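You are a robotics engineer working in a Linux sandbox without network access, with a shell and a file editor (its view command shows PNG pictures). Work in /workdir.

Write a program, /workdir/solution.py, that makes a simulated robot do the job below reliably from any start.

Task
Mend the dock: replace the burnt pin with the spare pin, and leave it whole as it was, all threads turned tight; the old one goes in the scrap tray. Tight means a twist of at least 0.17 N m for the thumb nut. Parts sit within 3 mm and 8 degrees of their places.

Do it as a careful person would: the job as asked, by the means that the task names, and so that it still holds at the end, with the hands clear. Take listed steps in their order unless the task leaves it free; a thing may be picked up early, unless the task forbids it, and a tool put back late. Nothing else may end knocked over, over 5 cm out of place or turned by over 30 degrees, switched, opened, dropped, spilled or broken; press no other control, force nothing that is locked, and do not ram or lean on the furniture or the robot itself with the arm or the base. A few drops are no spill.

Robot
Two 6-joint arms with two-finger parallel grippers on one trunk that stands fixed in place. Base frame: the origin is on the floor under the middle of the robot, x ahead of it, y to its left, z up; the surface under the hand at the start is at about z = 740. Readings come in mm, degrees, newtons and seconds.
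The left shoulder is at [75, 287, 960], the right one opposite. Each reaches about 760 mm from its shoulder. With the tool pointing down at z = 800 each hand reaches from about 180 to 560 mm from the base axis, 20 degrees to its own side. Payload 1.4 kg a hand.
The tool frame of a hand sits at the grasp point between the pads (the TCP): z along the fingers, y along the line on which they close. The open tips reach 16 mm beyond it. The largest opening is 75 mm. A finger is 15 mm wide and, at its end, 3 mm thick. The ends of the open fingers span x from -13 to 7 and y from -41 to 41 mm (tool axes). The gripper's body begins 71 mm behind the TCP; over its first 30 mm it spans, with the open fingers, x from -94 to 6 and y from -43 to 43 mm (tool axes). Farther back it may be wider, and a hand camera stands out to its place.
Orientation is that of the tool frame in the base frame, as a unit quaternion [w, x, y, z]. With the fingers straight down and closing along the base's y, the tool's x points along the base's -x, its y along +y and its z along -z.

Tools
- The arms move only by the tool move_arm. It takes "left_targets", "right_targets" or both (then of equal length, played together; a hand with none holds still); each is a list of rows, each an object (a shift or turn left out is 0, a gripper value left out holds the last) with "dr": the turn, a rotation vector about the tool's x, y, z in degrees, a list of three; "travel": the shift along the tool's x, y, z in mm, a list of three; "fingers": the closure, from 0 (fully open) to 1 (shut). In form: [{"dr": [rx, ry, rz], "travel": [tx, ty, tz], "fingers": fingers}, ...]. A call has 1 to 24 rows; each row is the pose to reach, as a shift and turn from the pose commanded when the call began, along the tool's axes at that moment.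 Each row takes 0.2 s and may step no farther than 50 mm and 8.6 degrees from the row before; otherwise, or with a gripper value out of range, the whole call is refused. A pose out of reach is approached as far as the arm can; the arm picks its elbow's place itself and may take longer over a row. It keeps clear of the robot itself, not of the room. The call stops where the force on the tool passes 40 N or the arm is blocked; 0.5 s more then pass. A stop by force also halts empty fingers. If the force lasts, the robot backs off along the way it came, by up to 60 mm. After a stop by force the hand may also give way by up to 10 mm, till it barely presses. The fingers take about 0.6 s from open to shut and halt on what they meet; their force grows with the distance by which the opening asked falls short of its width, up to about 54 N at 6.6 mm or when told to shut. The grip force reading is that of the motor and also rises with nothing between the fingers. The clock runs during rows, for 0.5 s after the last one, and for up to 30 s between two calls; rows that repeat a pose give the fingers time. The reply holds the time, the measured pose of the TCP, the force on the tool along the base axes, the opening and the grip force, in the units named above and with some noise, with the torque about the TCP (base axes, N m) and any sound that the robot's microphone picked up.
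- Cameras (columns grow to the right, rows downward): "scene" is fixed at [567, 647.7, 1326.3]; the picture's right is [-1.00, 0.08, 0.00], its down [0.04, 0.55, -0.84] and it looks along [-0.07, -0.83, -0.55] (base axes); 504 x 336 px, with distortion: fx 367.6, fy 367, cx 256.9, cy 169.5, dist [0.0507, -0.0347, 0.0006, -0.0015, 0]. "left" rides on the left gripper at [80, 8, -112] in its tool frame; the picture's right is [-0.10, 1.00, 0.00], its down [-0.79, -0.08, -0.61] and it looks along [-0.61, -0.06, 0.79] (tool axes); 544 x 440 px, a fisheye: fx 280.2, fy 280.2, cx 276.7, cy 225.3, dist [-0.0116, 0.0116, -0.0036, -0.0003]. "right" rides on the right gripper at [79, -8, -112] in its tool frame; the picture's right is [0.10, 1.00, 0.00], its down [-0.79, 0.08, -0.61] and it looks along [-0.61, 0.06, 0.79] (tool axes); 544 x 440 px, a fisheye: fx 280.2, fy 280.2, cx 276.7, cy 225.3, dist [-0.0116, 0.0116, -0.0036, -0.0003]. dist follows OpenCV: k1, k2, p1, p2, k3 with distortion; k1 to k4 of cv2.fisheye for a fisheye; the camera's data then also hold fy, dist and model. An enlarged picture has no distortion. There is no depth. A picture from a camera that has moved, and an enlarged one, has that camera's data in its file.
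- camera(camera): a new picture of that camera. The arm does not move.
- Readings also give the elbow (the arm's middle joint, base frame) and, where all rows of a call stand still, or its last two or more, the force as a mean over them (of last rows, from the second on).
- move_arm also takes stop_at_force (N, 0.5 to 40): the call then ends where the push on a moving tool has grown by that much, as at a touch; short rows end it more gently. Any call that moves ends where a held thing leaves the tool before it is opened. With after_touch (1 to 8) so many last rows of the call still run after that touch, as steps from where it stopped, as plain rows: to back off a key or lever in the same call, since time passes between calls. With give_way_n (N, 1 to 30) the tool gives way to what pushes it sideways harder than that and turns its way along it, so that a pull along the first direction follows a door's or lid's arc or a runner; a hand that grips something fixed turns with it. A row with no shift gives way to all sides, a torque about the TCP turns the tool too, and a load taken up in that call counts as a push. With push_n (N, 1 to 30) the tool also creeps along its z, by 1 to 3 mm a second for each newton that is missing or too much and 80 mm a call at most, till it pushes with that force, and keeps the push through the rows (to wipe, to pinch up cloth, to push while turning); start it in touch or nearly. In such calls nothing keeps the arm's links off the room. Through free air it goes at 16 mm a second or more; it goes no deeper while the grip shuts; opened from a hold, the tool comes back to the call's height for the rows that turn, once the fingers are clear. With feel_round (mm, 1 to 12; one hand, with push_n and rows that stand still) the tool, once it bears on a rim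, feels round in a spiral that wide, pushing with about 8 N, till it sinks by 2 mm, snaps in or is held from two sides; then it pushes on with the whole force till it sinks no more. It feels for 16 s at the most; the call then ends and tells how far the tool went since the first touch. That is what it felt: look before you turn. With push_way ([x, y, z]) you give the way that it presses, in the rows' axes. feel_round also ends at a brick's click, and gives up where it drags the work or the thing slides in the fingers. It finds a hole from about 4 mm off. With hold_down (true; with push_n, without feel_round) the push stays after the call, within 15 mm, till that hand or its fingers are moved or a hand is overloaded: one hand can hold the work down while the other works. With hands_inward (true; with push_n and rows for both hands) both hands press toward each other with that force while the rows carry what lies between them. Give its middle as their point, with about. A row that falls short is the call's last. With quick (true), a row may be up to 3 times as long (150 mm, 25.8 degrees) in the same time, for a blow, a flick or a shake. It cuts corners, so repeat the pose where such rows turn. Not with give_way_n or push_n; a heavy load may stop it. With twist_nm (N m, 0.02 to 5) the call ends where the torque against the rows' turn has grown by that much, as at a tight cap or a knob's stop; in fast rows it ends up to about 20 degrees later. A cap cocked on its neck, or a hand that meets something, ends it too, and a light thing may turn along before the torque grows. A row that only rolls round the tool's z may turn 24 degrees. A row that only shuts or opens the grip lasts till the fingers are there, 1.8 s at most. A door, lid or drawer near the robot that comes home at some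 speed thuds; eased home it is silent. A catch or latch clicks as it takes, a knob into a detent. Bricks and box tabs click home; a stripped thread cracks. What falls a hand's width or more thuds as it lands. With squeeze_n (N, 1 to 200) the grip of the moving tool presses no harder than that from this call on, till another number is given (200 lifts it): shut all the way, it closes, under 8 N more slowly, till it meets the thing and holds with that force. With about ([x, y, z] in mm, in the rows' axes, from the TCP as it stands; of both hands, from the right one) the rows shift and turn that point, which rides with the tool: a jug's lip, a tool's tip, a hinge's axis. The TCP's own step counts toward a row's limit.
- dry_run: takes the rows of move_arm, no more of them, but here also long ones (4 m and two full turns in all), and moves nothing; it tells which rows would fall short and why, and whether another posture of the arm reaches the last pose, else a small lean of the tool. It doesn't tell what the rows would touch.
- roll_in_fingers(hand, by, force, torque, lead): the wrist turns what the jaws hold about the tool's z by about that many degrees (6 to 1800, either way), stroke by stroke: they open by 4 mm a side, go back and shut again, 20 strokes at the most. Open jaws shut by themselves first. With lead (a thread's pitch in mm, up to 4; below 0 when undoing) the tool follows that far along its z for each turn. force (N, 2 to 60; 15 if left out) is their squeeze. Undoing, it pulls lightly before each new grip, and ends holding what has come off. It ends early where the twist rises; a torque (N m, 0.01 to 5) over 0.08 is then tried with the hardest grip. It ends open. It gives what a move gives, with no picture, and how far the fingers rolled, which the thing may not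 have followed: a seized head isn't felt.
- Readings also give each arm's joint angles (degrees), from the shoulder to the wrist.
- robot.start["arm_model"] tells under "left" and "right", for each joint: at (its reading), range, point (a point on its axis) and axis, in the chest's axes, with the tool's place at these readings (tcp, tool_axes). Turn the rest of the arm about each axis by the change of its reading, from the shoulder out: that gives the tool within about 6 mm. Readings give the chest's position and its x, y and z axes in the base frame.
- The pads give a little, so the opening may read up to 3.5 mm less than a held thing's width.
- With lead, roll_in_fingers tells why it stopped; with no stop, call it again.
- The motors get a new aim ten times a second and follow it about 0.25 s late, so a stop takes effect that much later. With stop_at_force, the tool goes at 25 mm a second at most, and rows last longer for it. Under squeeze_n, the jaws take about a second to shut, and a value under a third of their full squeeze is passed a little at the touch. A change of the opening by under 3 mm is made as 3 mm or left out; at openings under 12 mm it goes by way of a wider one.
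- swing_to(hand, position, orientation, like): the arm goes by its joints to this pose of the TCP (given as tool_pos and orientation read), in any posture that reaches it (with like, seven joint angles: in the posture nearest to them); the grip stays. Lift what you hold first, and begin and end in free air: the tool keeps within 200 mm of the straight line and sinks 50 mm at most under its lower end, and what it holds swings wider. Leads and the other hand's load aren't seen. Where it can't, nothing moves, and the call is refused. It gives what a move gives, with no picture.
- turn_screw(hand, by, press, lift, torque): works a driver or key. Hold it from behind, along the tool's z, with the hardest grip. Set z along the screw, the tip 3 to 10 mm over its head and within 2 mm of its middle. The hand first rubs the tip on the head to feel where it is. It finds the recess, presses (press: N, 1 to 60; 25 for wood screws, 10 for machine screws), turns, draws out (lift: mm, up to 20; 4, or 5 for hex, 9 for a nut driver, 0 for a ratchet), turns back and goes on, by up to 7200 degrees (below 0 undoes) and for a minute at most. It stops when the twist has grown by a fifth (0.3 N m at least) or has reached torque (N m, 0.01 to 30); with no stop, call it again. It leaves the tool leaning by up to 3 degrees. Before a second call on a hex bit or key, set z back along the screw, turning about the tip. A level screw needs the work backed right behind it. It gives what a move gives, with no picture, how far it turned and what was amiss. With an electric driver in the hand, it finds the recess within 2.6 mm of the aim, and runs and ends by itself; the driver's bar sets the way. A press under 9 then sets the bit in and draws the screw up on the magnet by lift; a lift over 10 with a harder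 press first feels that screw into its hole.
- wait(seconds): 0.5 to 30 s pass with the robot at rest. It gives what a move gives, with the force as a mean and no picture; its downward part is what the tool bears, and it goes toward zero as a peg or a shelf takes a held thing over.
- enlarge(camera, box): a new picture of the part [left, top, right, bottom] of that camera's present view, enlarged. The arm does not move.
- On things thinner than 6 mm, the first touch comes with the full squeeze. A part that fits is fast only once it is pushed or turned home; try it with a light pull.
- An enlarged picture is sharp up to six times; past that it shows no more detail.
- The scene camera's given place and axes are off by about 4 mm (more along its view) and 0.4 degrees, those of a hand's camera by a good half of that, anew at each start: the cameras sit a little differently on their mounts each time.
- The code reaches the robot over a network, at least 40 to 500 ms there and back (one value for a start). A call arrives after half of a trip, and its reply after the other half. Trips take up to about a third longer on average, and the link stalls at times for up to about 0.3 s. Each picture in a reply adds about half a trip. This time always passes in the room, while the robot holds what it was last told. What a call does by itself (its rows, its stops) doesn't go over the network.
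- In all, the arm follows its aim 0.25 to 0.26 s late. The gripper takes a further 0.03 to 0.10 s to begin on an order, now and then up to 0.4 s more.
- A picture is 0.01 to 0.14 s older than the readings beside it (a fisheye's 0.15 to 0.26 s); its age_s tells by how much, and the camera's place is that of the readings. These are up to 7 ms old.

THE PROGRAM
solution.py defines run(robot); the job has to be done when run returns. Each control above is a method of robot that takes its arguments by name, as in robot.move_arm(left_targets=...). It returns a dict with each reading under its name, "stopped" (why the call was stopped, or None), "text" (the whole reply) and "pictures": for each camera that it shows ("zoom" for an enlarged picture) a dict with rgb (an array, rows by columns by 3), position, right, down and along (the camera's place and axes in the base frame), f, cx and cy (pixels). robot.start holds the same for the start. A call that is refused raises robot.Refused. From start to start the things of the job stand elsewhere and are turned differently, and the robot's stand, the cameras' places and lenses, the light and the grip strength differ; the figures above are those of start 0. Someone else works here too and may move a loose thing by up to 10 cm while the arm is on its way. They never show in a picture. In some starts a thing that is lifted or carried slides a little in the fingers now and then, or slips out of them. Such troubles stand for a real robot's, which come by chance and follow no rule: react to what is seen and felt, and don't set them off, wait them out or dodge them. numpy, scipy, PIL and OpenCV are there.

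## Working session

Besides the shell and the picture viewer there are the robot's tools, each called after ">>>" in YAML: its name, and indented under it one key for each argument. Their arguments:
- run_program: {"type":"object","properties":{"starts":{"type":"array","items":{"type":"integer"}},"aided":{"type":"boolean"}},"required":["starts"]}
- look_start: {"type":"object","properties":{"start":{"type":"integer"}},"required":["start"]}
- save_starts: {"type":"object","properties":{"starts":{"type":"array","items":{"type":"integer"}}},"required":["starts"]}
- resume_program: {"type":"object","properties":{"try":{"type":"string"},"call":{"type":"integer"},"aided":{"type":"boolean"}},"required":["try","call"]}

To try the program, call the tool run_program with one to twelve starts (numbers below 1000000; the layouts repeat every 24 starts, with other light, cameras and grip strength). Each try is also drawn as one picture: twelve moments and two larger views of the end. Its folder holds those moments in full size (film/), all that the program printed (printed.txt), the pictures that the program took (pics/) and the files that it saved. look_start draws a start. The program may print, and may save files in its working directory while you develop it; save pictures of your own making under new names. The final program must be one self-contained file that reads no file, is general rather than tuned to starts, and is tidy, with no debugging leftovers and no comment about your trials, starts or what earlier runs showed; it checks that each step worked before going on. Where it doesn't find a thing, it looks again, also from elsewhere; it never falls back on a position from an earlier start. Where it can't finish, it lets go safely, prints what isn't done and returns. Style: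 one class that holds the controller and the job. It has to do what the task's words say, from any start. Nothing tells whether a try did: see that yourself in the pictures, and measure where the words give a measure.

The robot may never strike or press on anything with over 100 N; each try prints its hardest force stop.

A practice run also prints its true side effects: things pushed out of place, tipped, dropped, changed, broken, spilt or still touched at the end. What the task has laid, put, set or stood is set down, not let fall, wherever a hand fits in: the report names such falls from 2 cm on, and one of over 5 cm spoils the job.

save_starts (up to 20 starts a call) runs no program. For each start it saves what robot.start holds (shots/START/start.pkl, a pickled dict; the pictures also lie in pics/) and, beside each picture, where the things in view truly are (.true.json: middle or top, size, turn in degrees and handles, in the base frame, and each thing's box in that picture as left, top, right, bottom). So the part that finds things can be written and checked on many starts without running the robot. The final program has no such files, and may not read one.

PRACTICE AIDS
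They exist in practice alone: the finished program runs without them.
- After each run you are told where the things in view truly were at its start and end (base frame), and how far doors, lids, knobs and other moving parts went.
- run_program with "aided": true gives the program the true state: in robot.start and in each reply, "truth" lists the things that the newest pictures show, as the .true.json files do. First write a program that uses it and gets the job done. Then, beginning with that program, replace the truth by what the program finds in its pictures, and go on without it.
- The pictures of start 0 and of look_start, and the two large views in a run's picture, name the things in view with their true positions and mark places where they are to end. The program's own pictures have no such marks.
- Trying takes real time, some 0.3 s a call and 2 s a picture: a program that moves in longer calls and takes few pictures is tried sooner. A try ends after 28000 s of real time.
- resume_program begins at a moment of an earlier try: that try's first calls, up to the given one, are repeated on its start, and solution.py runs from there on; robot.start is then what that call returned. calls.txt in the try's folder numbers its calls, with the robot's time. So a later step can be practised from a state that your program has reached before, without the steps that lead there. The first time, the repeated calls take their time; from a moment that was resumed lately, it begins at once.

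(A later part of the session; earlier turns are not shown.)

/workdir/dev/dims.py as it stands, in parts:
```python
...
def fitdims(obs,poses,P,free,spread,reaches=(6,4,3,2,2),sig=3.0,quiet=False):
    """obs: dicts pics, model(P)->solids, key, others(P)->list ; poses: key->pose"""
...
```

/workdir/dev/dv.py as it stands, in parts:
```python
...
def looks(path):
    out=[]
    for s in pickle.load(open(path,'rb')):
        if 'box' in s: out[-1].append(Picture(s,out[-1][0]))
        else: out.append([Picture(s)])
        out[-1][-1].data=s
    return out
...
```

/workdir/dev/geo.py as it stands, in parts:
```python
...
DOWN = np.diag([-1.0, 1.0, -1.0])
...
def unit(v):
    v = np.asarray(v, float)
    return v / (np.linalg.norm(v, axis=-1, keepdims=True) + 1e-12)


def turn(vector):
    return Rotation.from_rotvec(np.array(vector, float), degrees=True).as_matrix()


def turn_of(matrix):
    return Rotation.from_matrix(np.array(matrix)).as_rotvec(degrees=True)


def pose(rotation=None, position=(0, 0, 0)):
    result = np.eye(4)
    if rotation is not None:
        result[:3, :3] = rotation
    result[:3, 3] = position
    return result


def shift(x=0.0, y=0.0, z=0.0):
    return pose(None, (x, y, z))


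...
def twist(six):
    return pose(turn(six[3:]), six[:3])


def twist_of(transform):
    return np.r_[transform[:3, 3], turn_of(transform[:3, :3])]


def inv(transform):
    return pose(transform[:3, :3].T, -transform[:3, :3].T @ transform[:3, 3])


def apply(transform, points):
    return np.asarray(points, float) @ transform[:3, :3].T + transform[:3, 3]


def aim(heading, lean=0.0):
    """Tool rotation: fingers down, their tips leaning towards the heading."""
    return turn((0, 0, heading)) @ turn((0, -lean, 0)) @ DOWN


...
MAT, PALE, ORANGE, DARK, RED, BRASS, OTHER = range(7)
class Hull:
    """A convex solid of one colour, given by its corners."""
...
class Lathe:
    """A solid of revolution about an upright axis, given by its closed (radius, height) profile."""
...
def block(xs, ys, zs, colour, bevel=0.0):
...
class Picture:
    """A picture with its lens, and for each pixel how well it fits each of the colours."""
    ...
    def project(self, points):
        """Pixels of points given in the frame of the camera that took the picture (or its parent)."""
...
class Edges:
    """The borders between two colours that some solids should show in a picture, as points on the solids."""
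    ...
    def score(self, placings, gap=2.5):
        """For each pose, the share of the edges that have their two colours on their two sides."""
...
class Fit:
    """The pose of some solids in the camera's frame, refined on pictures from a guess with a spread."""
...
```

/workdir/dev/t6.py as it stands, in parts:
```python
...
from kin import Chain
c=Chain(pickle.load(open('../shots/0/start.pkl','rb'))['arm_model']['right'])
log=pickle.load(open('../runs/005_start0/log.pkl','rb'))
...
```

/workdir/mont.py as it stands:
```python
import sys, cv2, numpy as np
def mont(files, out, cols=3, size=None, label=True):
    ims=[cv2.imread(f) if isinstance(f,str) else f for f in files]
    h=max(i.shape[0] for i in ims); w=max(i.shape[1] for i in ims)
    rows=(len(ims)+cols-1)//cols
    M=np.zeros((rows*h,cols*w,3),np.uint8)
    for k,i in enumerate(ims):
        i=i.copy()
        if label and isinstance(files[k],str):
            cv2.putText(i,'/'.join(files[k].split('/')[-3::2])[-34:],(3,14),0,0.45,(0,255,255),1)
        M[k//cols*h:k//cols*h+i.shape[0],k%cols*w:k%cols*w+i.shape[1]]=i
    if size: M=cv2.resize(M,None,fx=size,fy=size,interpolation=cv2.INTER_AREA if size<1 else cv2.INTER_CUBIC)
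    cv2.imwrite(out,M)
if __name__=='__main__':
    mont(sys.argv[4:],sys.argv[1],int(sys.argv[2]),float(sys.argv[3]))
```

View /tmp/b.png

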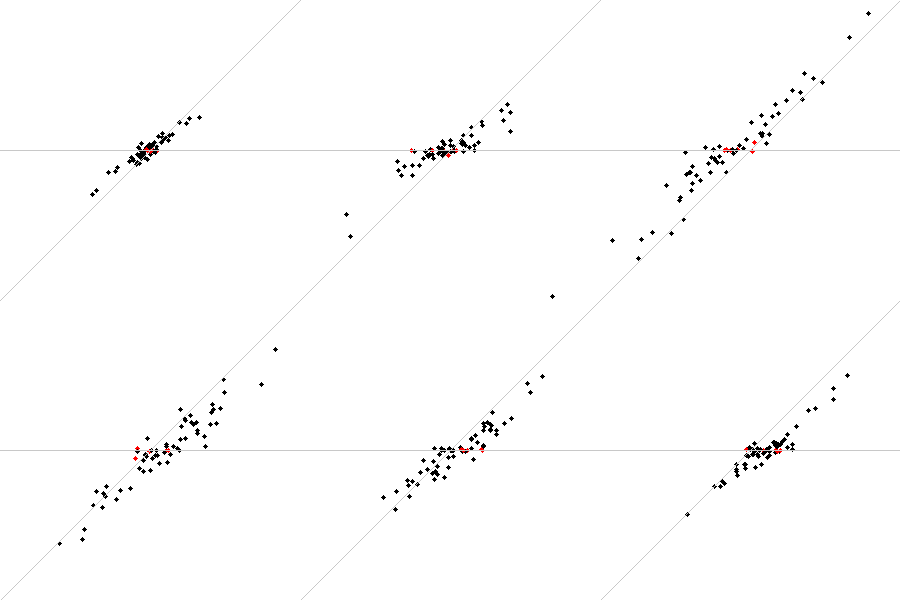

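```bash
cd /workdir/dev
cat > parts.py <<'EOF'


# ---------------------------------------------------------------- the things, each in a frame at its foot

TABLE = 740.0
STUD_Y = 72.0
BRIDGE_Z, RING_Z, NUT_Z, PIN_Z = 54.0, 64.0, 70.0, 22.0

BASE = [block((-55, 55), (-100, 100), (0, 22), PALE, 1.5)]
BRIDGE = [block((-24, 24), (-86, 86), (0, 10), ORANGE)]
RING = [Lathe([(45, 0), (54, 0), (54, 17), (52, 19), (49, 19), (45, 15)], DARK)] + [
    block((-13, 13), span, (0, 6), DARK) for span in ((-84, -50), (50, 84))]
NUT = [Lathe([(0, 13), (12.5, 13), (12.5, 25), (0, 25)], DARK), Lathe([(0, 0), (7, 0), (7, 13), (0, 13)], BRASS)]


def gripper(width, colour=OTHER, margin=0.0):
    solids = [block((-94, 9), (-75, 75), (-100, -54), OTHER)]
    for side in (-1, 1):
        sections = [[(x, side * (width / 2 + y), z) for x, y in (
            (front + margin, -margin), (back - margin, -margin), (front + margin, thick + margin), (back, 3 + margin))]
            for z, front, back, thick in ((16 + margin, 6, -6.4, 2.95), (-11.7, 6.15, -27.1, 7.7), (-55, 7, -69, 25))]
        solids += [Hull(sections[0] + sections[1], colour), Hull(sections[1] + sections[2], colour)]
    return solids


class Chain:
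    """An arm's joints, from the model that the robot gives of itself."""
    JOINTS = [0, 1, 3, 4, 5, 6]

    def __init__(self, model, chest):
        self.home, self.range = (np.array(model[key], float)[self.JOINTS] for key in ("at", "range"))
        self.points = apply(chest, np.array(model["point"])[self.JOINTS])
        self.axes = unit(np.array(model["axis"])[self.JOINTS] @ chest[:3, :3].T)
        self.tool = chest @ pose(Rotation.from_matrix(np.array(model["tool_axes"]).T).as_matrix(), model["tcp"])

    def links(self, joints):
        """The tool's pose, and each joint's point and axis."""
        total, points, axes = np.eye(4), [], []
        for point, axis, rotation in zip(self.points, self.axes, turn(self.axes * (joints - self.home)[:, None])):
            points.append(apply(total, point))
            axes.append(total[:3, :3] @ axis)
            total = total @ pose(rotation, point - rotation @ point)
        return total @ self.tool, np.array(points), np.array(axes)

    def place(self, joints):
        return self.links(joints)[0]

    def solve(self, goal, joints, limits=None):
        """Joint angles for a pose of the tool, and how far they miss it."""
        weight = np.array([1, 1, 1, 3, 3, 3.0])
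        for _ in range(40):
            tool, points, axes = self.links(joints)
            miss = np.r_[goal[:3, 3] - tool[:3, 3], turn_of(goal[:3, :3] @ tool[:3, :3].T)] * weight
            if np.linalg.norm(miss) < 0.01:
                break
            slopes = np.c_[np.radians(np.cross(axes, tool[:3, 3] - points)), axes].T * weight[:, None]
            step = np.linalg.solve(slopes.T @ slopes + 0.01 * np.eye(6), slopes.T @ miss)
            ahead = joints + step * min(1.0, 20.0 / np.abs(step).max())
            ahead = np.clip(ahead, *(self.range if limits is None else limits).T)
            if np.abs(ahead - joints).max() < 1e-3:
                break
            joints = ahead
        return joints, float(np.linalg.norm(miss))


def between(start, end, share):
    rotation = turn(turn_of(end[:3, :3] @ start[:3, :3].T) * share) @ start[:3, :3]
    return pose(rotation, start[:3, 3] + (end[:3, 3] - start[:3, 3]) * share)
EOF
cat > xc.py <<'EOF'

import pickle
np.set_printoptions(precision=2,suppress=True,linewidth=200)
def moved(solids,T):
    out=[]
    for s in solids:
        if isinstance(s,Hull): out.append(Hull(apply(T,[p for l in s.lines for p in l]),s.colour))
        else: out.append(Lathe(s.profile+(0,T[2,3]),s.colour,apply(T,s.at)[:2]))
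    return out
class X:
    def __init__(s,robot,D,h='right'):
        s.robot=robot; s.r=robot.start; s.h=h; s.D=D; s.shots=[]
        am=pickle.loads(AM)
        s.chain=Chain(am[h],shift(0,0,960)); s.bias=np.zeros(6); s.first=True
        s.mount=twist([79.7,-6.7,-111.3,-30.4,-27.75,81.0])
        s.on=[(BRIDGE,shift(z=54)),(RING,shift(z=64)),(NUT,shift(0,72,70)),(NUT,shift(0,-72,70))]
        s.extra=[]
    def note(s,r):
        if 'clock' in r: s.r=r
        if r.get('truth'): s.truth=r['truth']
        return r
    def read(s):
        w,x,y,z=s.r[s.h+'_orientation']; return pose(Rotation.from_quat([x,y,z,w]).as_matrix(),s.r[s.h+'_tool_pos'])
    def q(s): return s.chain.solve(s.read(),np.array(s.r[s.h+'_joint angles'])[Chain.JOINTS])[0]
    def tool(s): return s.chain.place(s.q()+s.bias)
    def show(s,tag=''):
        r=s.r;h=s.h;T=inv(s.D)@s.tool()
        print(tag,'t',r['clock'],T[:3,3],turn_of(T[:3,:3]@DOWN).round(1),'F',r[h+'_wrist_force'],r[h+'_ft_torque'],'w',r[h+'_width'],r[h+'_finger_force'],r['stopped'] or '',[ (k,v) for k,v in r.items() if not k.startswith(('left','right','chest')) and k not in('clock','text','stopped','truth','pictures','arm_model')] or '')
    def run_poses(s,Ts,hold=0,fingers=None,**k):
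        q=s.q()+s.bias; R=inv(s.read()); rows=[]
        for T in Ts:
            q,m=s.chain.solve(T,q,s.chain.range+s.bias[:,None])
            if m>1: print('  short',round(m,1))
            d=twist_of(R@s.chain.place(q-s.bias)); rows.append({'travel':d[:3].tolist(),'dr':d[3:].tolist()})
        rows+=[dict(rows[-1]) for _ in range(hold)]
        if fingers is not None:
            for r in rows: r['fingers']=fingers
        return s.note(s.robot.move_arm(**{s.h+'_targets':rows},**k))
    def go(s,G,step=25,hold=0,**k):
        T=s.tool(); d=twist_of(inv(T)@G)
        n=int(np.clip(np.ceil(max(np.linalg.norm(d[:3])/step,np.linalg.norm(d[3:])/6)),1,24-hold))
        return s.run_poses([between(T,G,(i+1)/n) for i in range(n)],hold,**k)
    def settle(s,G,tol=.6,n=6):
        for i in range(n):
            e=s.tool()[:3,3]-G[:3,3]
            if np.linalg.norm(e*[1,1,.5])<tol and np.linalg.norm(twist_of(inv(G)@s.tool())[3:])<.6: break
            s.go(G)
        return i
    def grip(s,width,n=1,**k):
        return s.note(s.robot.move_arm(**{s.h+'_targets':[{'fingers':float(np.clip(1-width/75,0,1))}]*n},**k))
    def snap(s,tag='',zooms=(),cam=None):
        cam=cam or s.h
        r=s.note(s.robot.camera(camera=cam)); d=dict(r['pictures'][cam]); info=dict(read={k:v for k,v in s.r.items() if k not in('pictures','text')},tag=tag,cam=cam,truth=r.get('truth'),C=s.tool()@s.mount,D=s.D)
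        s.shots.append({**d,**info}); P=[Picture(d)]; C=s.tool()@s.mount if cam==s.h else P[0].given
        for X,rad in zooms:
            Xc=apply(inv(C),X); u=P[0].project(Xc); k=P[0].focal[0]*rad/np.linalg.norm(Xc)
            b=[int(max(0,u[0]-k)),int(max(0,u[1]-k)),int(min(P[0].width,u[0]+k)),int(min(P[0].height,u[1]+k))]
            d=dict(s.robot.enlarge(camera=cam,box=b)['pictures']['zoom']); s.shots.append({**d,**info,'box':b}); P.append(Picture(d,P[0]))
        return P
    def look(s,tag='',zooms=()):
        P=s.snap(tag,zooms); q=s.q(); T,pts,axes=s.chain.links(q+s.bias); G=inv(T@s.mount)@s.D
        solids=BASE+s.extra+[x for so,t in s.on for x in moved(so,t)]; oth=[(gripper(s.r[s.h+'_width'],margin=1),inv(s.mount))]
        e=Edges(P[0],solids,G,oth); w=8 if s.first else 2.4
        H=[pose(turn((a,b,c)))@G for a in np.linspace(-w,w,21) for b in np.linspace(-w,w,21) for c in (-w/3,0,w/3)]
        S=H[e.score(H,4).argmax()]; sp=[20]*3+[6]*3
        f=Fit(P[:1],solids,G,sp,oth,start=S)
        if len(P)>1: f=Fit(P,solids,G,sp,oth,start=f.pose,reaches=(6,3,2))
        Tn=s.D@inv(f.pose)@inv(s.mount); b=s.chain.solve(Tn,q+s.bias,s.chain.range+[-20,20])[0]-q
        print(' look',tag,'%.2f'%f.share,f.count,'moved',Tn[:3,3]-T[:3,3],turn_of(Tn[:3,:3]@T[:3,:3].T),'bias',b)
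        s.bias=b; s.first=False; s.P=P; s.cam=f.pose
        for sh in s.shots[-len(P):]: sh['fit']=f.pose
        return P
    def where(s,name):
        return [(t.get('centre'),t['yaw'],t.get('tilt')) for t in s.truth if t['name']==name]
    def save(s): pickle.dump(s.shots,open('shots.pkl','wb'))
EOF
cat > build.sh <<'EOF'
#!/bin/bash
# usage: build.sh experiment.py
cd /workdir/dev
python3 - <<'PY' > /tmp/am.py
import pickle
print('AM=',repr(pickle.dumps(pickle.load(open('/workdir/shots/0/start.pkl','rb'))['arm_model'])))
PY
cat geo.py parts.py /tmp/am.py xc.py "$@" > ../solution.py; python3 -c "import ast;ast.parse(open('/workdir/solution.py').read())"
EOF
chmod +x build.sh
cat > e3.py <<'EOF'
def run(robot):
    x=X(robot,shift(500,-150,740))
    try: job(x,robot)
    finally: x.save()
def job(x,robot):
    D=x.D; N=apply(D,[0,-72,70])
    x.go(pose(aim(10,5),N+[-30,30,90]),hold=1); x.look('a')
    x.go(pose(aim(10,0),N+[0,0,55]),fingers=0.45); x.settle(pose(aim(10,0),N+[0,0,52])); x.look('b',[(N+[0,0,12],35)])
    G=pose(aim(10,0),N+[0,0,30.5]); x.go(G,step=6); print(x.settle(G)); x.look('c',[(N+[0,0,12],35)]); x.settle(G); x.show('at')
    for i in range(8):
        r=x.note(robot.roll_in_fingers(hand='right',by=-360,lead=-1.0)); x.show('roll')
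        print([l for l in r['text'].split('\n') if not l.startswith(('left','right_','chest'))])
        x.on=x.on[:3]
        x.look('r%d'%i,[(N+[0,0,12],35)]); print(x.where('thumb nut'))
        if x.r['right_finger_force']>3: break
EOF
./build.sh e3.py
```

```text
(no output)
```

>>> run_program:
  starts: [0]
  aided: true

```text
start 0: the program ran to its end; ended at 222 s after 50 calls; force stops 0; side effects: none; picture: runs/006_start0/film.png
truly, at the start (base frame, mm): spare pin middle [400.0, -263.0, 762.0], turned 66.0 degrees; insulating bridge middle [500.0, -150.0, 799.0], turned -90.0 degrees; dock ring middle [500.0, -150.0, 814.0], turned -90.0 degrees; thumb nut middle [500.0, -78.0, 823.0], turned -90.0 degrees; thumb nut middle [500.0, -222.0, 823.0], turned -90.0 degrees; dock scrap top [560.0, 150.0, 744.0], turned -90.0 degrees; spares board middle [540.0, -350.0, 750.0], turned -90.0 degrees; scrap tray middle [560.0, 150.0, 757.0], turned -90.0 degrees
truly, at the end (base frame, mm): blue pin middle [500.0, -173.0, 784.0], turned -90.0 degrees; spare pin middle [400.0, -263.0, 762.0], turned 66.0 degrees; insulating bridge middle [500.0, -150.0, 799.0], turned -90.0 degrees; dock ring middle [500.0, -150.0, 814.0], turned -90.0 degrees; thumb nut middle [500.0, -78.0, 823.0], turned -90.0 degrees; thumb nut middle [500.0, -222.0, 823.0], turned -167.0 degrees; burnt pin middle [500.0, -150.0, 784.0], turned -90.0 degrees; dock scrap top [560.0, 150.0, 744.0], turned -90.0 degrees; spares board middle [540.0, -350.0, 750.0], turned -90.0 degrees; leaflet middle [840.0, -110.0, 873.0], turned -107.0 degrees; scrap tray middle [560.0, 150.0, 757.0], turned -90.0 degrees
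n nothing']
 look r2 0.57 397 moved [ 0.42 -3.54  1.16] [-0.33 -0.33 -0.09] bias [-0.35 -4.33  6.9  -6.64 -0.1   4.07]
[([500.0, -78.0, 823.0], -90.0, 0), ([500.0, -222.0, 823.0], -167.0, 0)]
roll t 210.7 [ -8.61 -96.78  95.17] [  1.7  -0.6 -83.1] F [-0.7, 0.4, -0.1] [0.02, 0.01, -0.02] w 0.0 0.0 the jaws are shut, and hold nothing [('fingers rolled', 0.0), ('strokes', 0)]
['clock: 210.7', 'fingers rolled: 0.0', 'strokes: 0', 'stopped: the jaws are shut, and hold nothing']
 look r3 0.58 419 moved [-0.04  0.01 -0.06] [-0.08 -0.   -0.01] bias [-0.32 -4.34  6.92 -6.64 -0.02  4.11]
[([500.0, -78.0, 823.0], -90.0, 0), ([500.0, -222.0, 823.0], -167.0, 0)]
roll t 213.3 [ -8.65 -96.78  95.11] [  1.7  -0.7 -83.1] F [0.8, 0.0, 0.1] [-0.01, -0.01, 0.05] w 0.0 0.0 the jaws are shut, and hold nothing [('fingers rolled', 0.0), ('strokes', 0)]
['clock: 213.3', 'fingers rolled: 0.0', 'strokes: 0', 'stopped: the jaws are shut, and hold nothing']
 look r4 0.58 418 moved [-0.02  0.   -0.01] [-0.  0.  0.] bias [-0.32 -4.34  6.92 -6.64 -0.02  4.11]
[([500.0, -78.0, 823.0], -90.0, 0), ([500.0, -222.0, 823.0], -167.0, 0)]
roll t 216.1 [ -8.67 -96.77  95.01] [  1.7  -0.7 -83.1] F [0.3, 0.3, 0.0] [-0.01, -0.01, 0.05] w 0.0 0.1 the jaws are shut, and hold nothing [('fingers rolled', 0.0), ('strokes', 0)]
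['clock: 216.1', 'fingers rolled: 0.0', 'strokes: 0', 'stopped: the jaws are shut, and hold nothing']
 look r5 0.57 414 moved [-0.02  0.    0.09] [-0. -0.  0.] bias [-0.32 -4.36  6.92 -6.63 -0.02  4.11]
[([500.0, -78.0, 823.0], -90.0, 0), ([500.0, -222.0, 823.0], -167.0, 0)]
roll t 218.7 [ -8.8  -96.77  95.1 ] [  1.7  -0.7 -83.1] F [0.8, 0.1, -0.4] [-0.01, 0.01, -0.01] w 0.0 0.0 the jaws are shut, and hold nothing [('fingers rolled', 0.0), ('strokes', 0)]
['clock: 218.7', 'fingers rolled: 0.0', 'strokes: 0', 'stopped: the jaws are shut, and hold nothing']
 look r6 0.57 411 moved [0.09 0.   0.01] [0.02 0.01 0.  ] bias [-0.33 -4.33  6.87 -6.61 -0.03  4.1 ]
[([500.0, -78.0, 823.0], -90.0, 0), ([500.0, -222.0, 823.0], -167.0, 0)]
roll t 221.3 [ -8.7  -96.77  95.1 ] [  1.7  -0.7 -83.1] F [0.8, 0.6, -0.2] [-0.01, 0.02, 0.0] w 0.0 0.0 the jaws are shut, and hold nothing [('fingers rolled', 0.0), ('strokes', 0)]
['clock: 221.3', 'fingers rolled: 0.0', 'strokes: 0', 'stopped: the jaws are shut, and hold nothing']
 look r7 0.56 405 moved [-0.02 -0.   -0.01] [ 0.03 -0.    0.  ] bias [-0.34 -4.33  6.88 -6.62 -0.06  4.09]
[([500.0, -78.0, 823.0], -90.0, 0), ([500.0, -222.0, 823.0], -167.0, 0)]
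```

```bash
cd /workdir; cat runs/006_start0/printed.txt | cut -c1-420; P=runs/006_start0/pics; python3 mont.py /tmp/a.png 4 0.7 $(ls $P/*zoom.png)
```

```text
 look a 0.87 261 moved [-1.55  3.66  1.56] [ 1.6  -3.44 -4.46] bias [-0.   -4.46  6.82 -6.08 -0.18  4.51]
 look b 0.73 538 moved [-5.84 -2.93 -4.96] [ 0.06 -0.4   0.17] bias [-0.2  -7.17 12.89 -9.86 -0.17  4.13]
5
 look c 0.68 501 moved [-1.16  0.09 -1.3 ] [-0.11 -0.08 -0.08] bias [ -0.14  -7.58  13.95 -10.56  -0.05   4.28]
at t 22.4 [ -1.31 -73.79  99.58] [-0.1  0.1 10. ] F [-3.4, -0.7, -0.1] [0.0, -0.02, 0.07] w 41.0 0.1  
roll t 91.5 [-15.15 -79.64  91.73] [ -0.5  -0.7 120.5] F [-0.5, 0.3, -1.0] [0.0, 0.03, -0.01] w 75.0 0.1  [('fingers rolled', -118.0), ('strokes', 4)]
['clock: 91.5', 'fingers rolled: -118.0', 'strokes: 4']
 look r0 0.56 394 moved [16.6   6.67  5.27] [0.24 0.54 0.11] bias [-0.   -3.83  6.16 -6.07 -0.43  4.3 ]
[([500.0, -78.0, 823.0], -90.0, 0), ([500.0, -222.0, 823.0], 25.0, 0)]
roll t 161.0 [  1.52 -73.99  97.38] [ 0.2 -2.9 98.5] F [-0.2, 1.0, -0.7] [-0.01, 0.05, -0.02] w 75.0 0.0  [('fingers rolled', -161.0), ('strokes', 2)]
['clock: 161.0', 'fingers rolled: -161.0', 'strokes: 2']
 look r1 0.63 482 moved [-0.84 -0.3  -0.87] [ 0.01 -0.02 -0.04] bias [-0.01 -3.99  6.64 -6.41 -0.43  4.33]
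[([500.0, -78.0, 823.0], -90.0, 0), ([500.0, -222.0, 823.0], -176.0, 0)]
roll t 208.0 [ -9.03 -93.25  94.01] [  1.8  -0.1 -83. ] F [0.1, -0.5, 0.1] [0.01, 0.01, -0.01] w 0.0 0.0 the grip shut on nothing [('fingers rolled', 0.0), ('strokes', 0)]
['clock: 208.0', 'fingers rolled: 0.0', 'strokes: 0', 'stopped: the grip shut on nothing']
 look r2 0.57 397 moved [ 0.42 -3.54  1.16] [-0.33 -0.33 -0.09] bias [-0.35 -4.33  6.9  -6.64 -0.1   4.07]
[([500.0, -78.0, 823.0], -90.0, 0), ([500.0, -222.0, 823.0], -167.0, 0)]
roll t 210.7 [ -8.61 -96.78  95.17] [  1.7  -0.6 -83.1] F [-0.7, 0.4, -0.1] [0.02, 0.01, -0.02] w 0.0 0.0 the jaws are shut, and hold nothing [('fingers rolled', 0.0), ('strokes', 0)]
['clock: 210.7', 'fingers rolled: 0.0', 'strokes: 0', 'stopped: the jaws are shut, and hold nothing']
 look r3 0.58 419 moved [-0.04  0.01 -0.06] [-0.08 -0.   -0.01] bias [-0.32 -4.34  6.92 -6.64 -0.02  4.11]
[([500.0, -78.0, 823.0], -90.0, 0), ([500.0, -222.0, 823.0], -167.0, 0)]
roll t 213.3 [ -8.65 -96.78  95.11] [  1.7  -0.7 -83.1] F [0.8, 0.0, 0.1] [-0.01, -0.01, 0.05] w 0.0 0.0 the jaws are shut, and hold nothing [('fingers rolled', 0.0), ('strokes', 0)]
['clock: 213.3', 'fingers rolled: 0.0', 'strokes: 0', 'stopped: the jaws are shut, and hold nothing']
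 look r4 0.58 418 moved [-0.02  0.   -0.01] [-0.  0.  0.] bias [-0.32 -4.34  6.92 -6.64 -0.02  4.11]
[([500.0, -78.0, 823.0], -90.0, 0), ([500.0, -222.0, 823.0], -167.0, 0)]
roll t 216.1 [ -8.67 -96.77  95.01] [  1.7  -0.7 -83.1] F [0.3, 0.3, 0.0] [-0.01, -0.01, 0.05] w 0.0 0.1 the jaws are shut, and hold nothing [('fingers rolled', 0.0), ('strokes', 0)]
['clock: 216.1', 'fingers rolled: 0.0', 'strokes: 0', 'stopped: the jaws are shut, and hold nothing']
 look r5 0.57 414 moved [-0.02  0.    0.09] [-0. -0.  0.] bias [-0.32 -4.36  6.92 -6.63 -0.02  4.11]
[([500.0, -78.0, 823.0], -90.0, 0), ([500.0, -222.0, 823.0], -167.0, 0)]
roll t 218.7 [ -8.8  -96.77  95.1 ] [  1.7  -0.7 -83.1] F [0.8, 0.1, -0.4] [-0.01, 0.01, -0.01] w 0.0 0.0 the jaws are shut, and hold nothing [('fingers rolled', 0.0), ('strokes', 0)]
['clock: 218.7', 'fingers rolled: 0.0', 'strokes: 0', 'stopped: the jaws are shut, and hold nothing']
 look r6 0.57 411 moved [0.09 0.   0.01] [0.02 0.01 0.  ] bias [-0.33 -4.33  6.87 -6.61 -0.03  4.1 ]
[([500.0, -78.0, 823.0], -90.0, 0), ([500.0, -222.0, 823.0], -167.0, 0)]
roll t 221.3 [ -8.7  -96.77  95.1 ] [  1.7  -0.7 -83.1] F [0.8, 0.6, -0.2] [-0.01, 0.02, 0.0] w 0.0 0.0 the jaws are shut, and hold nothing [('fingers rolled', 0.0), ('strokes', 0)]
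['clock: 221.3', 'fingers rolled: 0.0', 'strokes: 0', 'stopped: the jaws are shut, and hold nothing']
 look r7 0.56 405 moved [-0.02 -0.   -0.01] [ 0.03 -0.    0.  ] bias [-0.34 -4.33  6.88 -6.62 -0.06  4.09]
[([500.0, -78.0, 823.0], -90.0, 0), ([500.0, -222.0, 823.0], -167.0, 0)]
```

View /tmp/a.png

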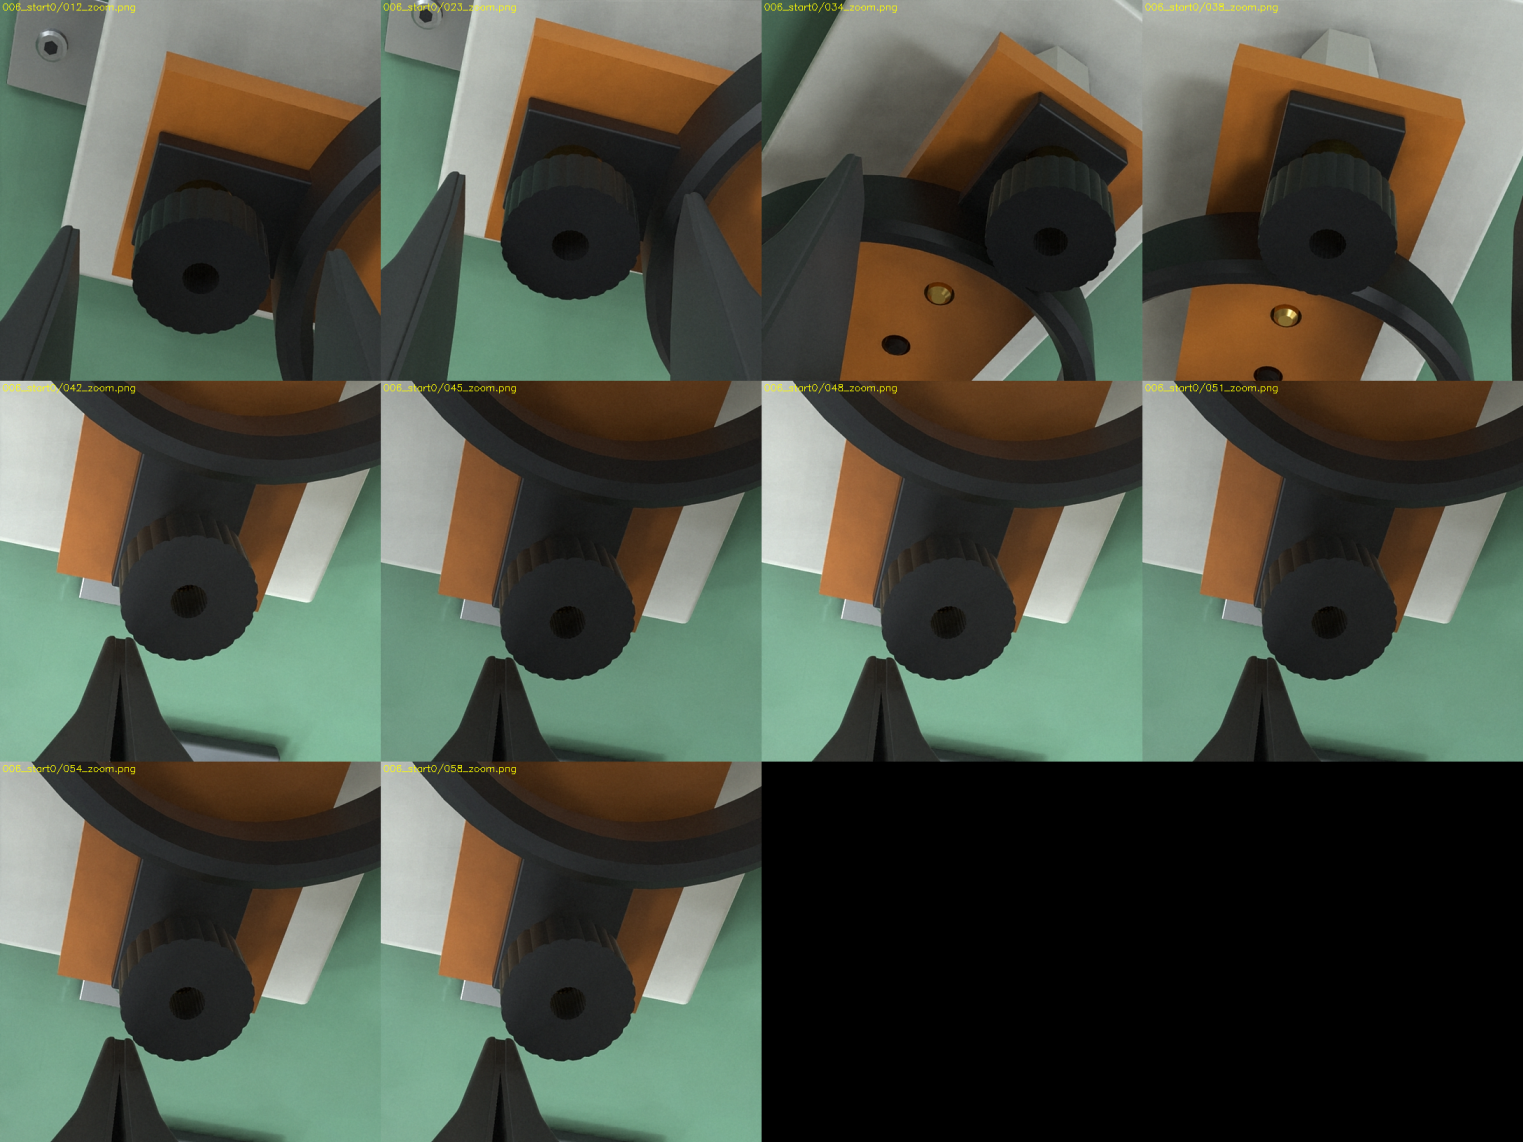

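```bash
cd /workdir/dev; cat > ld.py <<'EOF'
from dims import *
exec(open('/workdir/dev/parts.py').read())
src=open('/workdir/dev/xc.py').read(); exec(src[src.index('def moved'):src.index('class X')])
AMD=pickle.load(open('/workdir/shots/0/start.pkl','rb'))['arm_model']
CH={h:Chain(AMD[h],shift(0,0,960)) for h in AMD}
def qread(p,h='right'):
    return CH[h].solve(tool(p,h),np.array(p.data['read'][h+'_joint angles'])[Chain.JOINTS])[0]
EOF
cat > t7.py <<'EOF'
from ld import *
L=looks('../runs/004_start0/shots.pkl')[:7]+looks('../runs/006_start0/shots.pkl')[:7]
M=twist([79.7,-6.7,-111.3,-30.4,-27.75,81.0]); D=shift(500,-150,740)
def model(P,nuts=True):
    S=[block((-P['bx'],P['bx']),(-P['by'],P['by']),(0,P['bz']),PALE,P['bb'])]
    S+=[block((-24,24),(-86,86),(54,64),ORANGE)]
    S+=[Lathe([(P['ri'],64),(P['ro'],64),(P['ro'],64+P['rh']-P['rc']),(P['ro']-P['rc'],64+P['rh']),(P['ri']+P['rd'],64+P['rh']),(P['ri'],64+P['rh']-P['re'])],DARK)]
    S+=[block((-P['tx'],P['tx']),s,(64,64+P['tz']),DARK,.5) for s in ((-P['ty'],-50),(50,P['ty']))]
    for y in (-72,72) if nuts else (72,):
        S+=[Lathe([(0,P['n0']),(P['nr'],P['n0']),(P['nr'],P['n1']),(0,P['n1'])],DARK,(0,y)),Lathe([(0,70),(P['cr'],70),(P['cr'],P['n0']),(0,P['n0'])],BRASS,(0,y))]
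    return S
P=dict(bx=55,by=100,bz=22,bb=1.5,ri=45,ro=54,rh=19,rc=2,rd=4,re=4,tx=13,ty=84,tz=6,n0=83,n1=95,nr=12.4,cr=7)
obs=[];poses={}
for i,l in enumerate(L):
    p=l[0]; oth=[(gripper(p.data['read']['right_width'],margin=1),inv(M))]
    if 'fit' in p.data: T=p.data['fit']
    else:
        G=inv(CH['right'].place(qread(p)+[0.6,-3.3,4.5,-4.6,0.2,4.8])@M)@D
        T=Fit([p],model(P),G,[20]*3+[6]*3,oth).pose
    poses[i]=T; obs.append(dict(pics=l,model=lambda P,n=i<10:model(P,n),key=i,others=lambda P,o=oth:o))
P=fitdims(obs,poses,P,list(P),[20]*3+[6]*3,reaches=(8,5,3,2,2))
pickle.dump([(qread(l[0]),D@inv(poses[i])@inv(M),l[0].data['read']) for i,l in enumerate(L)],open('/tmp/cal.pkl','wb'))
for i,l in enumerate(L):
    q=qread(l[0]); T=D@inv(poses[i])@inv(M); R=CH['right'].place(q)
    print(q,CH['right'].solve(T,q)[0]-q,T[:3,3]-R[:3,3],turn_of(T[:3,:3]@R[:3,:3].T))
EOF
time python3 t7.py
```

```text
reach 8 n 12933 of 15875 med 0.30 in 0.90
reach 5 n 13756 of 15785 med 0.25 in 0.92
reach 3 n 13801 of 15894 med 0.23 in 0.93
reach 2 n 13797 of 15969 med 0.22 in 0.95
reach 2 n 13858 of 16033 med 0.22 in 0.95
bx=54.93(0.03), by=99.95(0.03), bz=21.68(0.06), bb=1.20(0.07), ri=45.88(0.01), ro=53.95(0.01), rh=18.98(0.03), rc=2.09(0.05), rd=3.00(0.04), re=4.07(0.05), tx=12.04(0.01), ty=83.98(0.01), tz=6.01(0.03), n0=83.97(0.02), n1=94.94(0.03), nr=12.47(0.01), cr=6.99(0.01)
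[20.77 36.94 70.79 67.03 90.89 10.85] [ 0.27 -4.14  6.3  -5.82  0.11  4.63] [-1.94  4.67  0.64] [ 1.76 -3.32 -4.34]
[20.23 36.49 83.66 46.16 95.09 19.5 ] [ 0.49 -3.69  5.65 -5.56  0.13  4.44] [-2.26  6.08  3.09] [ 2.39 -3.38 -3.81]
[10.33 32.86 89.34 43.15 92.32 10.26] [ 0.11 -3.66  5.25 -5.25 -0.06  4.24] [-1.3   3.97  3.87] [ 1.93 -3.54 -3.94]
[28.73 39.2  79.01 42.2  94.62 12.75] [ 0.51 -3.7   5.89 -5.7   0.28  4.56] [-3.71  5.71  4.11] [ 3.11 -2.73 -3.82]
[ 13.65  37.86  76.18  60.53  82.01 -55.78] [ 0.11 -4.02  6.01 -5.87 -0.2   4.43] [-3.61  2.6   2.48] [ 1.51 -2.98 -4.22]
[23.   43.35 66.5  69.03 99.66 82.88] [ 0.3  -4.07  6.58 -5.96 -0.02  4.82] [1.55 3.59 2.07] [ 1.9  -3.81 -4.45]
[ 25.93  16.69 120.51  10.86 104.65  21.71] [ 0.69 -3.26  4.09 -4.46  0.44  4.6 ] [-3.52  5.62  7.46] [ 4.01 -3.38 -3.26]
[14.36 40.99 66.12 68.15 90.1   4.71] [-0.02 -4.46  6.84 -6.12 -0.2   4.48] [-1.51  3.61  1.47] [ 1.62 -3.44 -4.44]
[10.23 60.3  42.26 81.35 90.15 -4.49] [-0.21 -7.09 12.79 -9.8  -0.18  4.13] [-2.03  1.78 -1.46] [ 0.77 -4.04 -4.34]
[10.17 63.52 40.24 80.25 90.01 -3.97] [ -0.15  -7.6   14.   -10.61  -0.08   4.28] [-2.2   2.01 -1.7 ] [ 0.68 -4.15 -4.43]
[  15.14   45.18   74.88   63.43   89.9  -109.79] [ 0.13 -3.76  6.06 -5.96 -0.17  4.39] [-3.39 -0.44  2.59] [ 1.   -3.51 -4.27]
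[ 14.79  47.16  71.15  63.4   88.85 -88.05] [ 0.05 -4.07  6.78 -6.53 -0.29  4.39] [-3.99  0.45  1.5 ] [ 1.24 -3.52 -4.34]
[ 1.3  45.24 75.57 61.76 89.3  80.  ] [-0.31 -4.22  6.65 -6.38 -0.04  4.1 ] [ 2.36 -1.74  2.55] [ 0.07 -3.9  -4.41]
[ 1.3  45.24 75.57 61.76 89.3  80.  ] [-0.3  -4.22  6.66 -6.38 -0.01  4.11] [ 2.32 -1.74  2.5 ] [ 0.05 -3.89 -4.41]
real	0m21.400s
user	0m29.889s
sys	0m0.707s
```

```bash
cd /workdir/dev; cat > t8.py <<'EOF'
from ld import *
from scipy.optimize import least_squares
C=pickle.load(open('/tmp/cal.pkl','rb'))[:13]; c=CH['right']
def f(x,q):
    T=c.place(q+x[:6]); R1=turn((0,0,q[0])); _,P,A=c.links(q)
    T=T@twist(x[12:18]); T[:3,3]+=x[6:9]+R1@x[9:12]
    T[:3,3]+=x[18]*unit(P[2]-P[1])+x[19]*unit(P[3]-P[2])
    return T
def res(x,idx,sig):
    y=np.zeros(20); y[idx]=x
    return np.r_[np.hstack([twist_of(inv(T)@f(y,q))*[1,1,1,4,4,4] for q,T,_ in C]),x/sig]
for name,idx in [('joints',list(range(6))),('+base',list(range(9))),('+rad',list(range(6))+[9,10,11]),('+tool',list(range(6))+[12,13,14]),('+links',list(range(6))+[18,19]),('all',list(range(15))+[18,19])]:
    r=least_squares(res,np.zeros(len(idx)),args=(idx,20)); e=r.fun[:-len(idx)].reshape(-1,6)/[1,1,1,4,4,4]
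    print(name,r.x,'\n   rms',np.sqrt((e**2).mean(0)))
EOF
python3 t8.py
```

```text
joints [ 0.13 -3.74  5.84 -5.66 -0.08  4.42] 
   rms [3.66 2.04 1.76 0.17 0.28 0.16]
+base [ -0.38  -0.51   0.33  -3.59  -0.16   3.91 -15.85  -0.47  -0.56] 
   rms [0.64 0.67 0.49 0.11 0.18 0.15]
+rad [ -0.46  -0.23  -0.16  -3.39  -0.17   3.84 -16.4    4.6   -0.61] 
   rms [1.26 1.37 0.5  0.11 0.18 0.15]
+tool [ 0.14 -4.43  5.18 -4.41 -0.08  4.41  1.42  0.07  7.86] 
   rms [2.78 1.84 2.45 0.15 0.23 0.17]
+links [ 0.11 -1.43  1.66 -3.97 -0.09  4.39 -4.57 -8.94] 
   rms [1.37 1.36 0.98 0.15 0.19 0.17]
all [ -0.59   0.01  -0.51  -3.29  -0.19   3.71 -12.    -0.73  -1.69  -2.86   2.99  -1.69  -0.27  -0.08  -4.    -1.51  -1.35] 
   rms [0.47 0.55 0.46 0.12 0.18 0.15]
```

```bash
cd /workdir/dev
python3 - <<'EOF'
s=open('parts.py').read()
a=s.index('BASE = '); b=s.index('def gripper')
s=s[:a]+'''BASE = [block((-55, 55), (-100, 100), (0, 21.85), PALE, 1.25)]
BRIDGE = [block((-24, 24), (-86, 86), (0, 10), ORANGE)]
RING = [Lathe([(45.9, 0), (53.95, 0), (53.95, 16.9), (51.9, 19), (48.9, 19), (45.9, 15)], DARK)] + [
    block((-12, 12), span, (0, 6), DARK, 0.5) for span in ((-84, -50), (50, 84))]
NUT = [Lathe([(0, 14), (12.47, 14), (12.47, 25), (0, 25)], DARK), Lathe([(0, 0), (7, 0), (7, 14), (0, 14)], BRASS)]


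'''+s[b:]
a=s.index('def between')
s=s[:a]+'''class Arm:
    """Where a hand truly is: its readings, corrected by a Kalman filter that the hand's camera feeds.

    The state holds six joint offsets, a shift of the whole arm, and a remainder in the tool's axes
    that holds only near the place of the last look."""
    REMAINDER = np.diag([0.9, 0.9, 0.9, 0.3, 0.3, 0.3]) ** 2

    def __init__(self, chain):
        self.chain = chain
        self.state = np.zeros(15)
        self.spread = np.diag([1.0, 1, 1, 4, 4, 4, 15, 15, 15] + [0] * 6) ** 2
        self.spread[9:, 9:] = self.REMAINDER
        self.anchor = chain.tool
        self.absorb(self.slopes(chain.home)[:3], np.zeros(3), np.eye(3) * 6.0 ** 2)

    def nearness(self, tool):
        step = twist_of(inv(self.anchor) @ tool)
        return np.exp(-(np.linalg.norm(step[:3]) + 2 * np.linalg.norm(step[3:])) / 100)

    def place(self, joints):
        tool = shift(*self.state[6:9]) @ self.chain.place(joints + self.state[:6])
        return tool @ twist(self.state[9:] * self.nearness(tool))

    def solve(self, goal, joints, margin=0.0):
        """The joint readings at which the tool truly has this pose, and how far they miss it."""
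        plain = shift(*-self.state[6:9]) @ goal @ inv(twist(self.state[9:] * self.nearness(goal)))
        limits = self.chain.range + self.state[:6, None] + margin * np.outer([1, 1, 4, 1, 1, 1], [1, -1])
        joints, miss = self.chain.solve(plain, joints + self.state[:6], limits)
        return joints - self.state[:6], miss

    def slopes(self, joints):
        """How the tool moves, in its own axes, with each part of the state."""
        tool, points, axes = self.chain.links(joints + self.state[:6])
        result = np.zeros((6, 15))
        result[:3, :6] = tool[:3, :3].T @ np.radians(np.cross(axes, tool[:3, 3] - points)).T
        result[3:, :6] = tool[:3, :3].T @ axes.T
        result[:3, 6:9], result[:, 9:] = tool[:3, :3].T, np.eye(6)
        return result

    def expect(self, joints):
        """Carries the filter to these readings; gives the covariance of the tool's pose in its own axes."""
        tool = shift(*self.state[6:9]) @ self.chain.place(joints + self.state[:6])
        keep = np.r_[np.ones(9), np.full(6, self.nearness(tool))]
        self.state, self.spread, self.anchor = self.state * keep, self.spread * np.outer(keep, keep), tool
        self.spread[9:, 9:] += self.REMAINDER * (1.25 - keep[-1] ** 2)
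        slopes = self.slopes(joints)
        return slopes @ self.spread @ slopes.T

    def absorb(self, slopes, surprise, noise):
        gain = self.spread @ slopes.T @ np.linalg.inv(slopes @ self.spread @ slopes.T + noise)
        self.state = self.state + gain @ surprise
        self.spread = self.spread - gain @ slopes @ self.spread

    def correct(self, joints, tool, covariance):
        """Takes over a pose of the tool that was fitted with what expect gave as its prior."""
        slopes = self.slopes(joints)
        gain = self.spread @ slopes.T @ np.linalg.inv(slopes @ self.spread @ slopes.T)
        self.spread = self.spread - gain @ slopes @ self.spread + gain @ covariance @ gain.T
        for _ in range(3):
            self.state = self.state + gain @ twist_of(inv(self.place(joints)) @ tool)
            self.anchor = shift(*self.state[6:9]) @ self.chain.place(joints + self.state[:6])


def carry_over(transform):
    """Maps a small motion in the axes of a frame to the same motion in the axes it is placed in."""
    rotation, (x, y, z) = transform[:3, :3], transform[:3, 3]
    lever = np.radians(np.array([[0, -z, y], [z, 0, -x], [-y, x, 0]]) @ rotation)
    return np.block([[rotation, lever], [np.zeros((3, 3)), rotation]])


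'''+s[a:]
open('parts.py','w').write(s)
s=open('xc.py').read()
s=s.replace("s.bias=np.zeros(6); s.first=True","s.arm=Arm(s.chain); s.t0=time.time()").replace("import pickle","import pickle,time")
s=s.replace("return s.chain.place(s.q()+s.bias)","return s.arm.place(s.q())")
s=s.replace("q=s.q()+s.bias; R=","q=s.q(); R=").replace("q,m=s.chain.solve(T,q,s.chain.range+s.bias[:,None])","q,m=s.arm.solve(T,q)").replace("s.chain.place(q-s.bias)","s.chain.place(q)")
s=s.replace("'t',r['clock']","'t',r['clock'],int(time.time()-s.t0)")
a=s.index("    def look("); b=s.index("    def where")
s=s[:a]+'''    def look(s,tag='',zooms=(),others=()):
        P=s.snap(tag,zooms); q=s.q(); cov=s.arm.expect(q); T=s.arm.place(q); G=inv(T@s.mount)@s.D
        A=carry_over(inv(s.D)@T); cov=A@cov@A.T
        solids=BASE+s.extra+[x for so,t in s.on for x in moved(so,t)]; oth=[(gripper(s.r[s.h+'_width'],margin=1),inv(s.mount))]+list(others)
        e=Edges(P[0],solids,G,oth); rng=np.random.default_rng(0); S=G
        for k in (1.5,.6,.25):
            H=[S]+[S@twist(v) for v in rng.multivariate_normal(np.zeros(6),cov*k*k,600)]; S=H[e.score(H,4).argmax()]
        info=np.linalg.inv(cov)
        f=Fit(P[:1],solids,G,info,oth,start=S)
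        if len(P)>1: f=Fit(P,solids,G,info,oth,start=f.pose,reaches=(6,3,2))
        Tn=s.D@inv(f.pose)@inv(s.mount); B=np.linalg.inv(A); s.arm.correct(q,Tn,B@np.linalg.inv(f.information)@B.T)
        print(' look',tag,'%.2f'%f.share,f.count,'moved',Tn[:3,3]-T[:3,3],turn_of(Tn[:3,:3]@T[:3,:3].T),'state',s.arm.state[:9].round(1))
        s.P=P; s.cam=f.pose; s.oth=oth
        for sh in s.shots[-len(P):]: sh['fit']=f.pose
        return P
'''+s[b:]
open('xc.py','w').write(s)
EOF
cat > e4.py <<'EOF'
def run(robot):
    x=X(robot,shift(500,-150,740))
    try: job(x,robot)
    finally: x.save()
def at(p,hd,lean,g=(-1,0,11)):
    return pose(aim(hd,lean),p)@shift(*-np.array(g,float))
def job(x,robot):
    D=x.D; N=apply(D,[0,-72,89.5]); LEAN=11
    x.go(pose(aim(10,10),N+[-30,30,70]),hold=1); x.look('a')
    x.go(at(N+UP*25,-60,LEAN),fingers=0.5); x.settle(at(N+UP*22,-0,LEAN)); x.look('b')
    x.on=x.on[:3]; z=0
    for i in range(16):
        H0,H1=-70,110
        if i==0: x.go(at(N+UP*20,H0,LEAN))
        G=at(N+UP*(z+.5),H0,LEAN); x.go(G,step=6); k=x.settle(G); x.look('s%d'%i); k2=x.settle(G); x.show('at %d %d'%(k,k2))
        x.grip(0,squeeze_n=25 if i==0 else 12); x.show('grip')
        if i==0:
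            for a in range(6):
                x.run_poses([at(N+UP*(z+.5),H0+a*5+j*2.5,LEAN) for j in (1,2)]); x.show('  brk'); print(x.where('thumb nut'))
            H0+=30
        x.run_poses([at(N+UP*(z+.5+.6*j/24),H0+(H1-H0)*j/24,LEAN) for j in range(1,25)]); x.show('turned')
        T=x.tool(); x.go(shift(z=4)@T,hold=1); x.show('pull')
        x.look('t%d'%i,[(N+UP*(z-8),30)] if i%2 else ()); w=[t for t in x.where('thumb nut') if t[0][1]<-150]; print(w)
        up=x.tool()[2,3]-T[2,3]
        if up>3: break
        x.go(shift(z=-4)@x.tool())
        z=w[0][0][2]-823
        x.grip(36)
        x.run_poses([at(N+UP*(z+2),H1+(-70-H1)*j/24,LEAN) for j in range(1,25)])
    x.go(shift(z=25)@x.tool(),step=5); x.show('lift'); x.look('off',[(N,35)]); print(x.where('thumb nut'))
EOF
./build.sh e4.py
```

```text
(no output)
```

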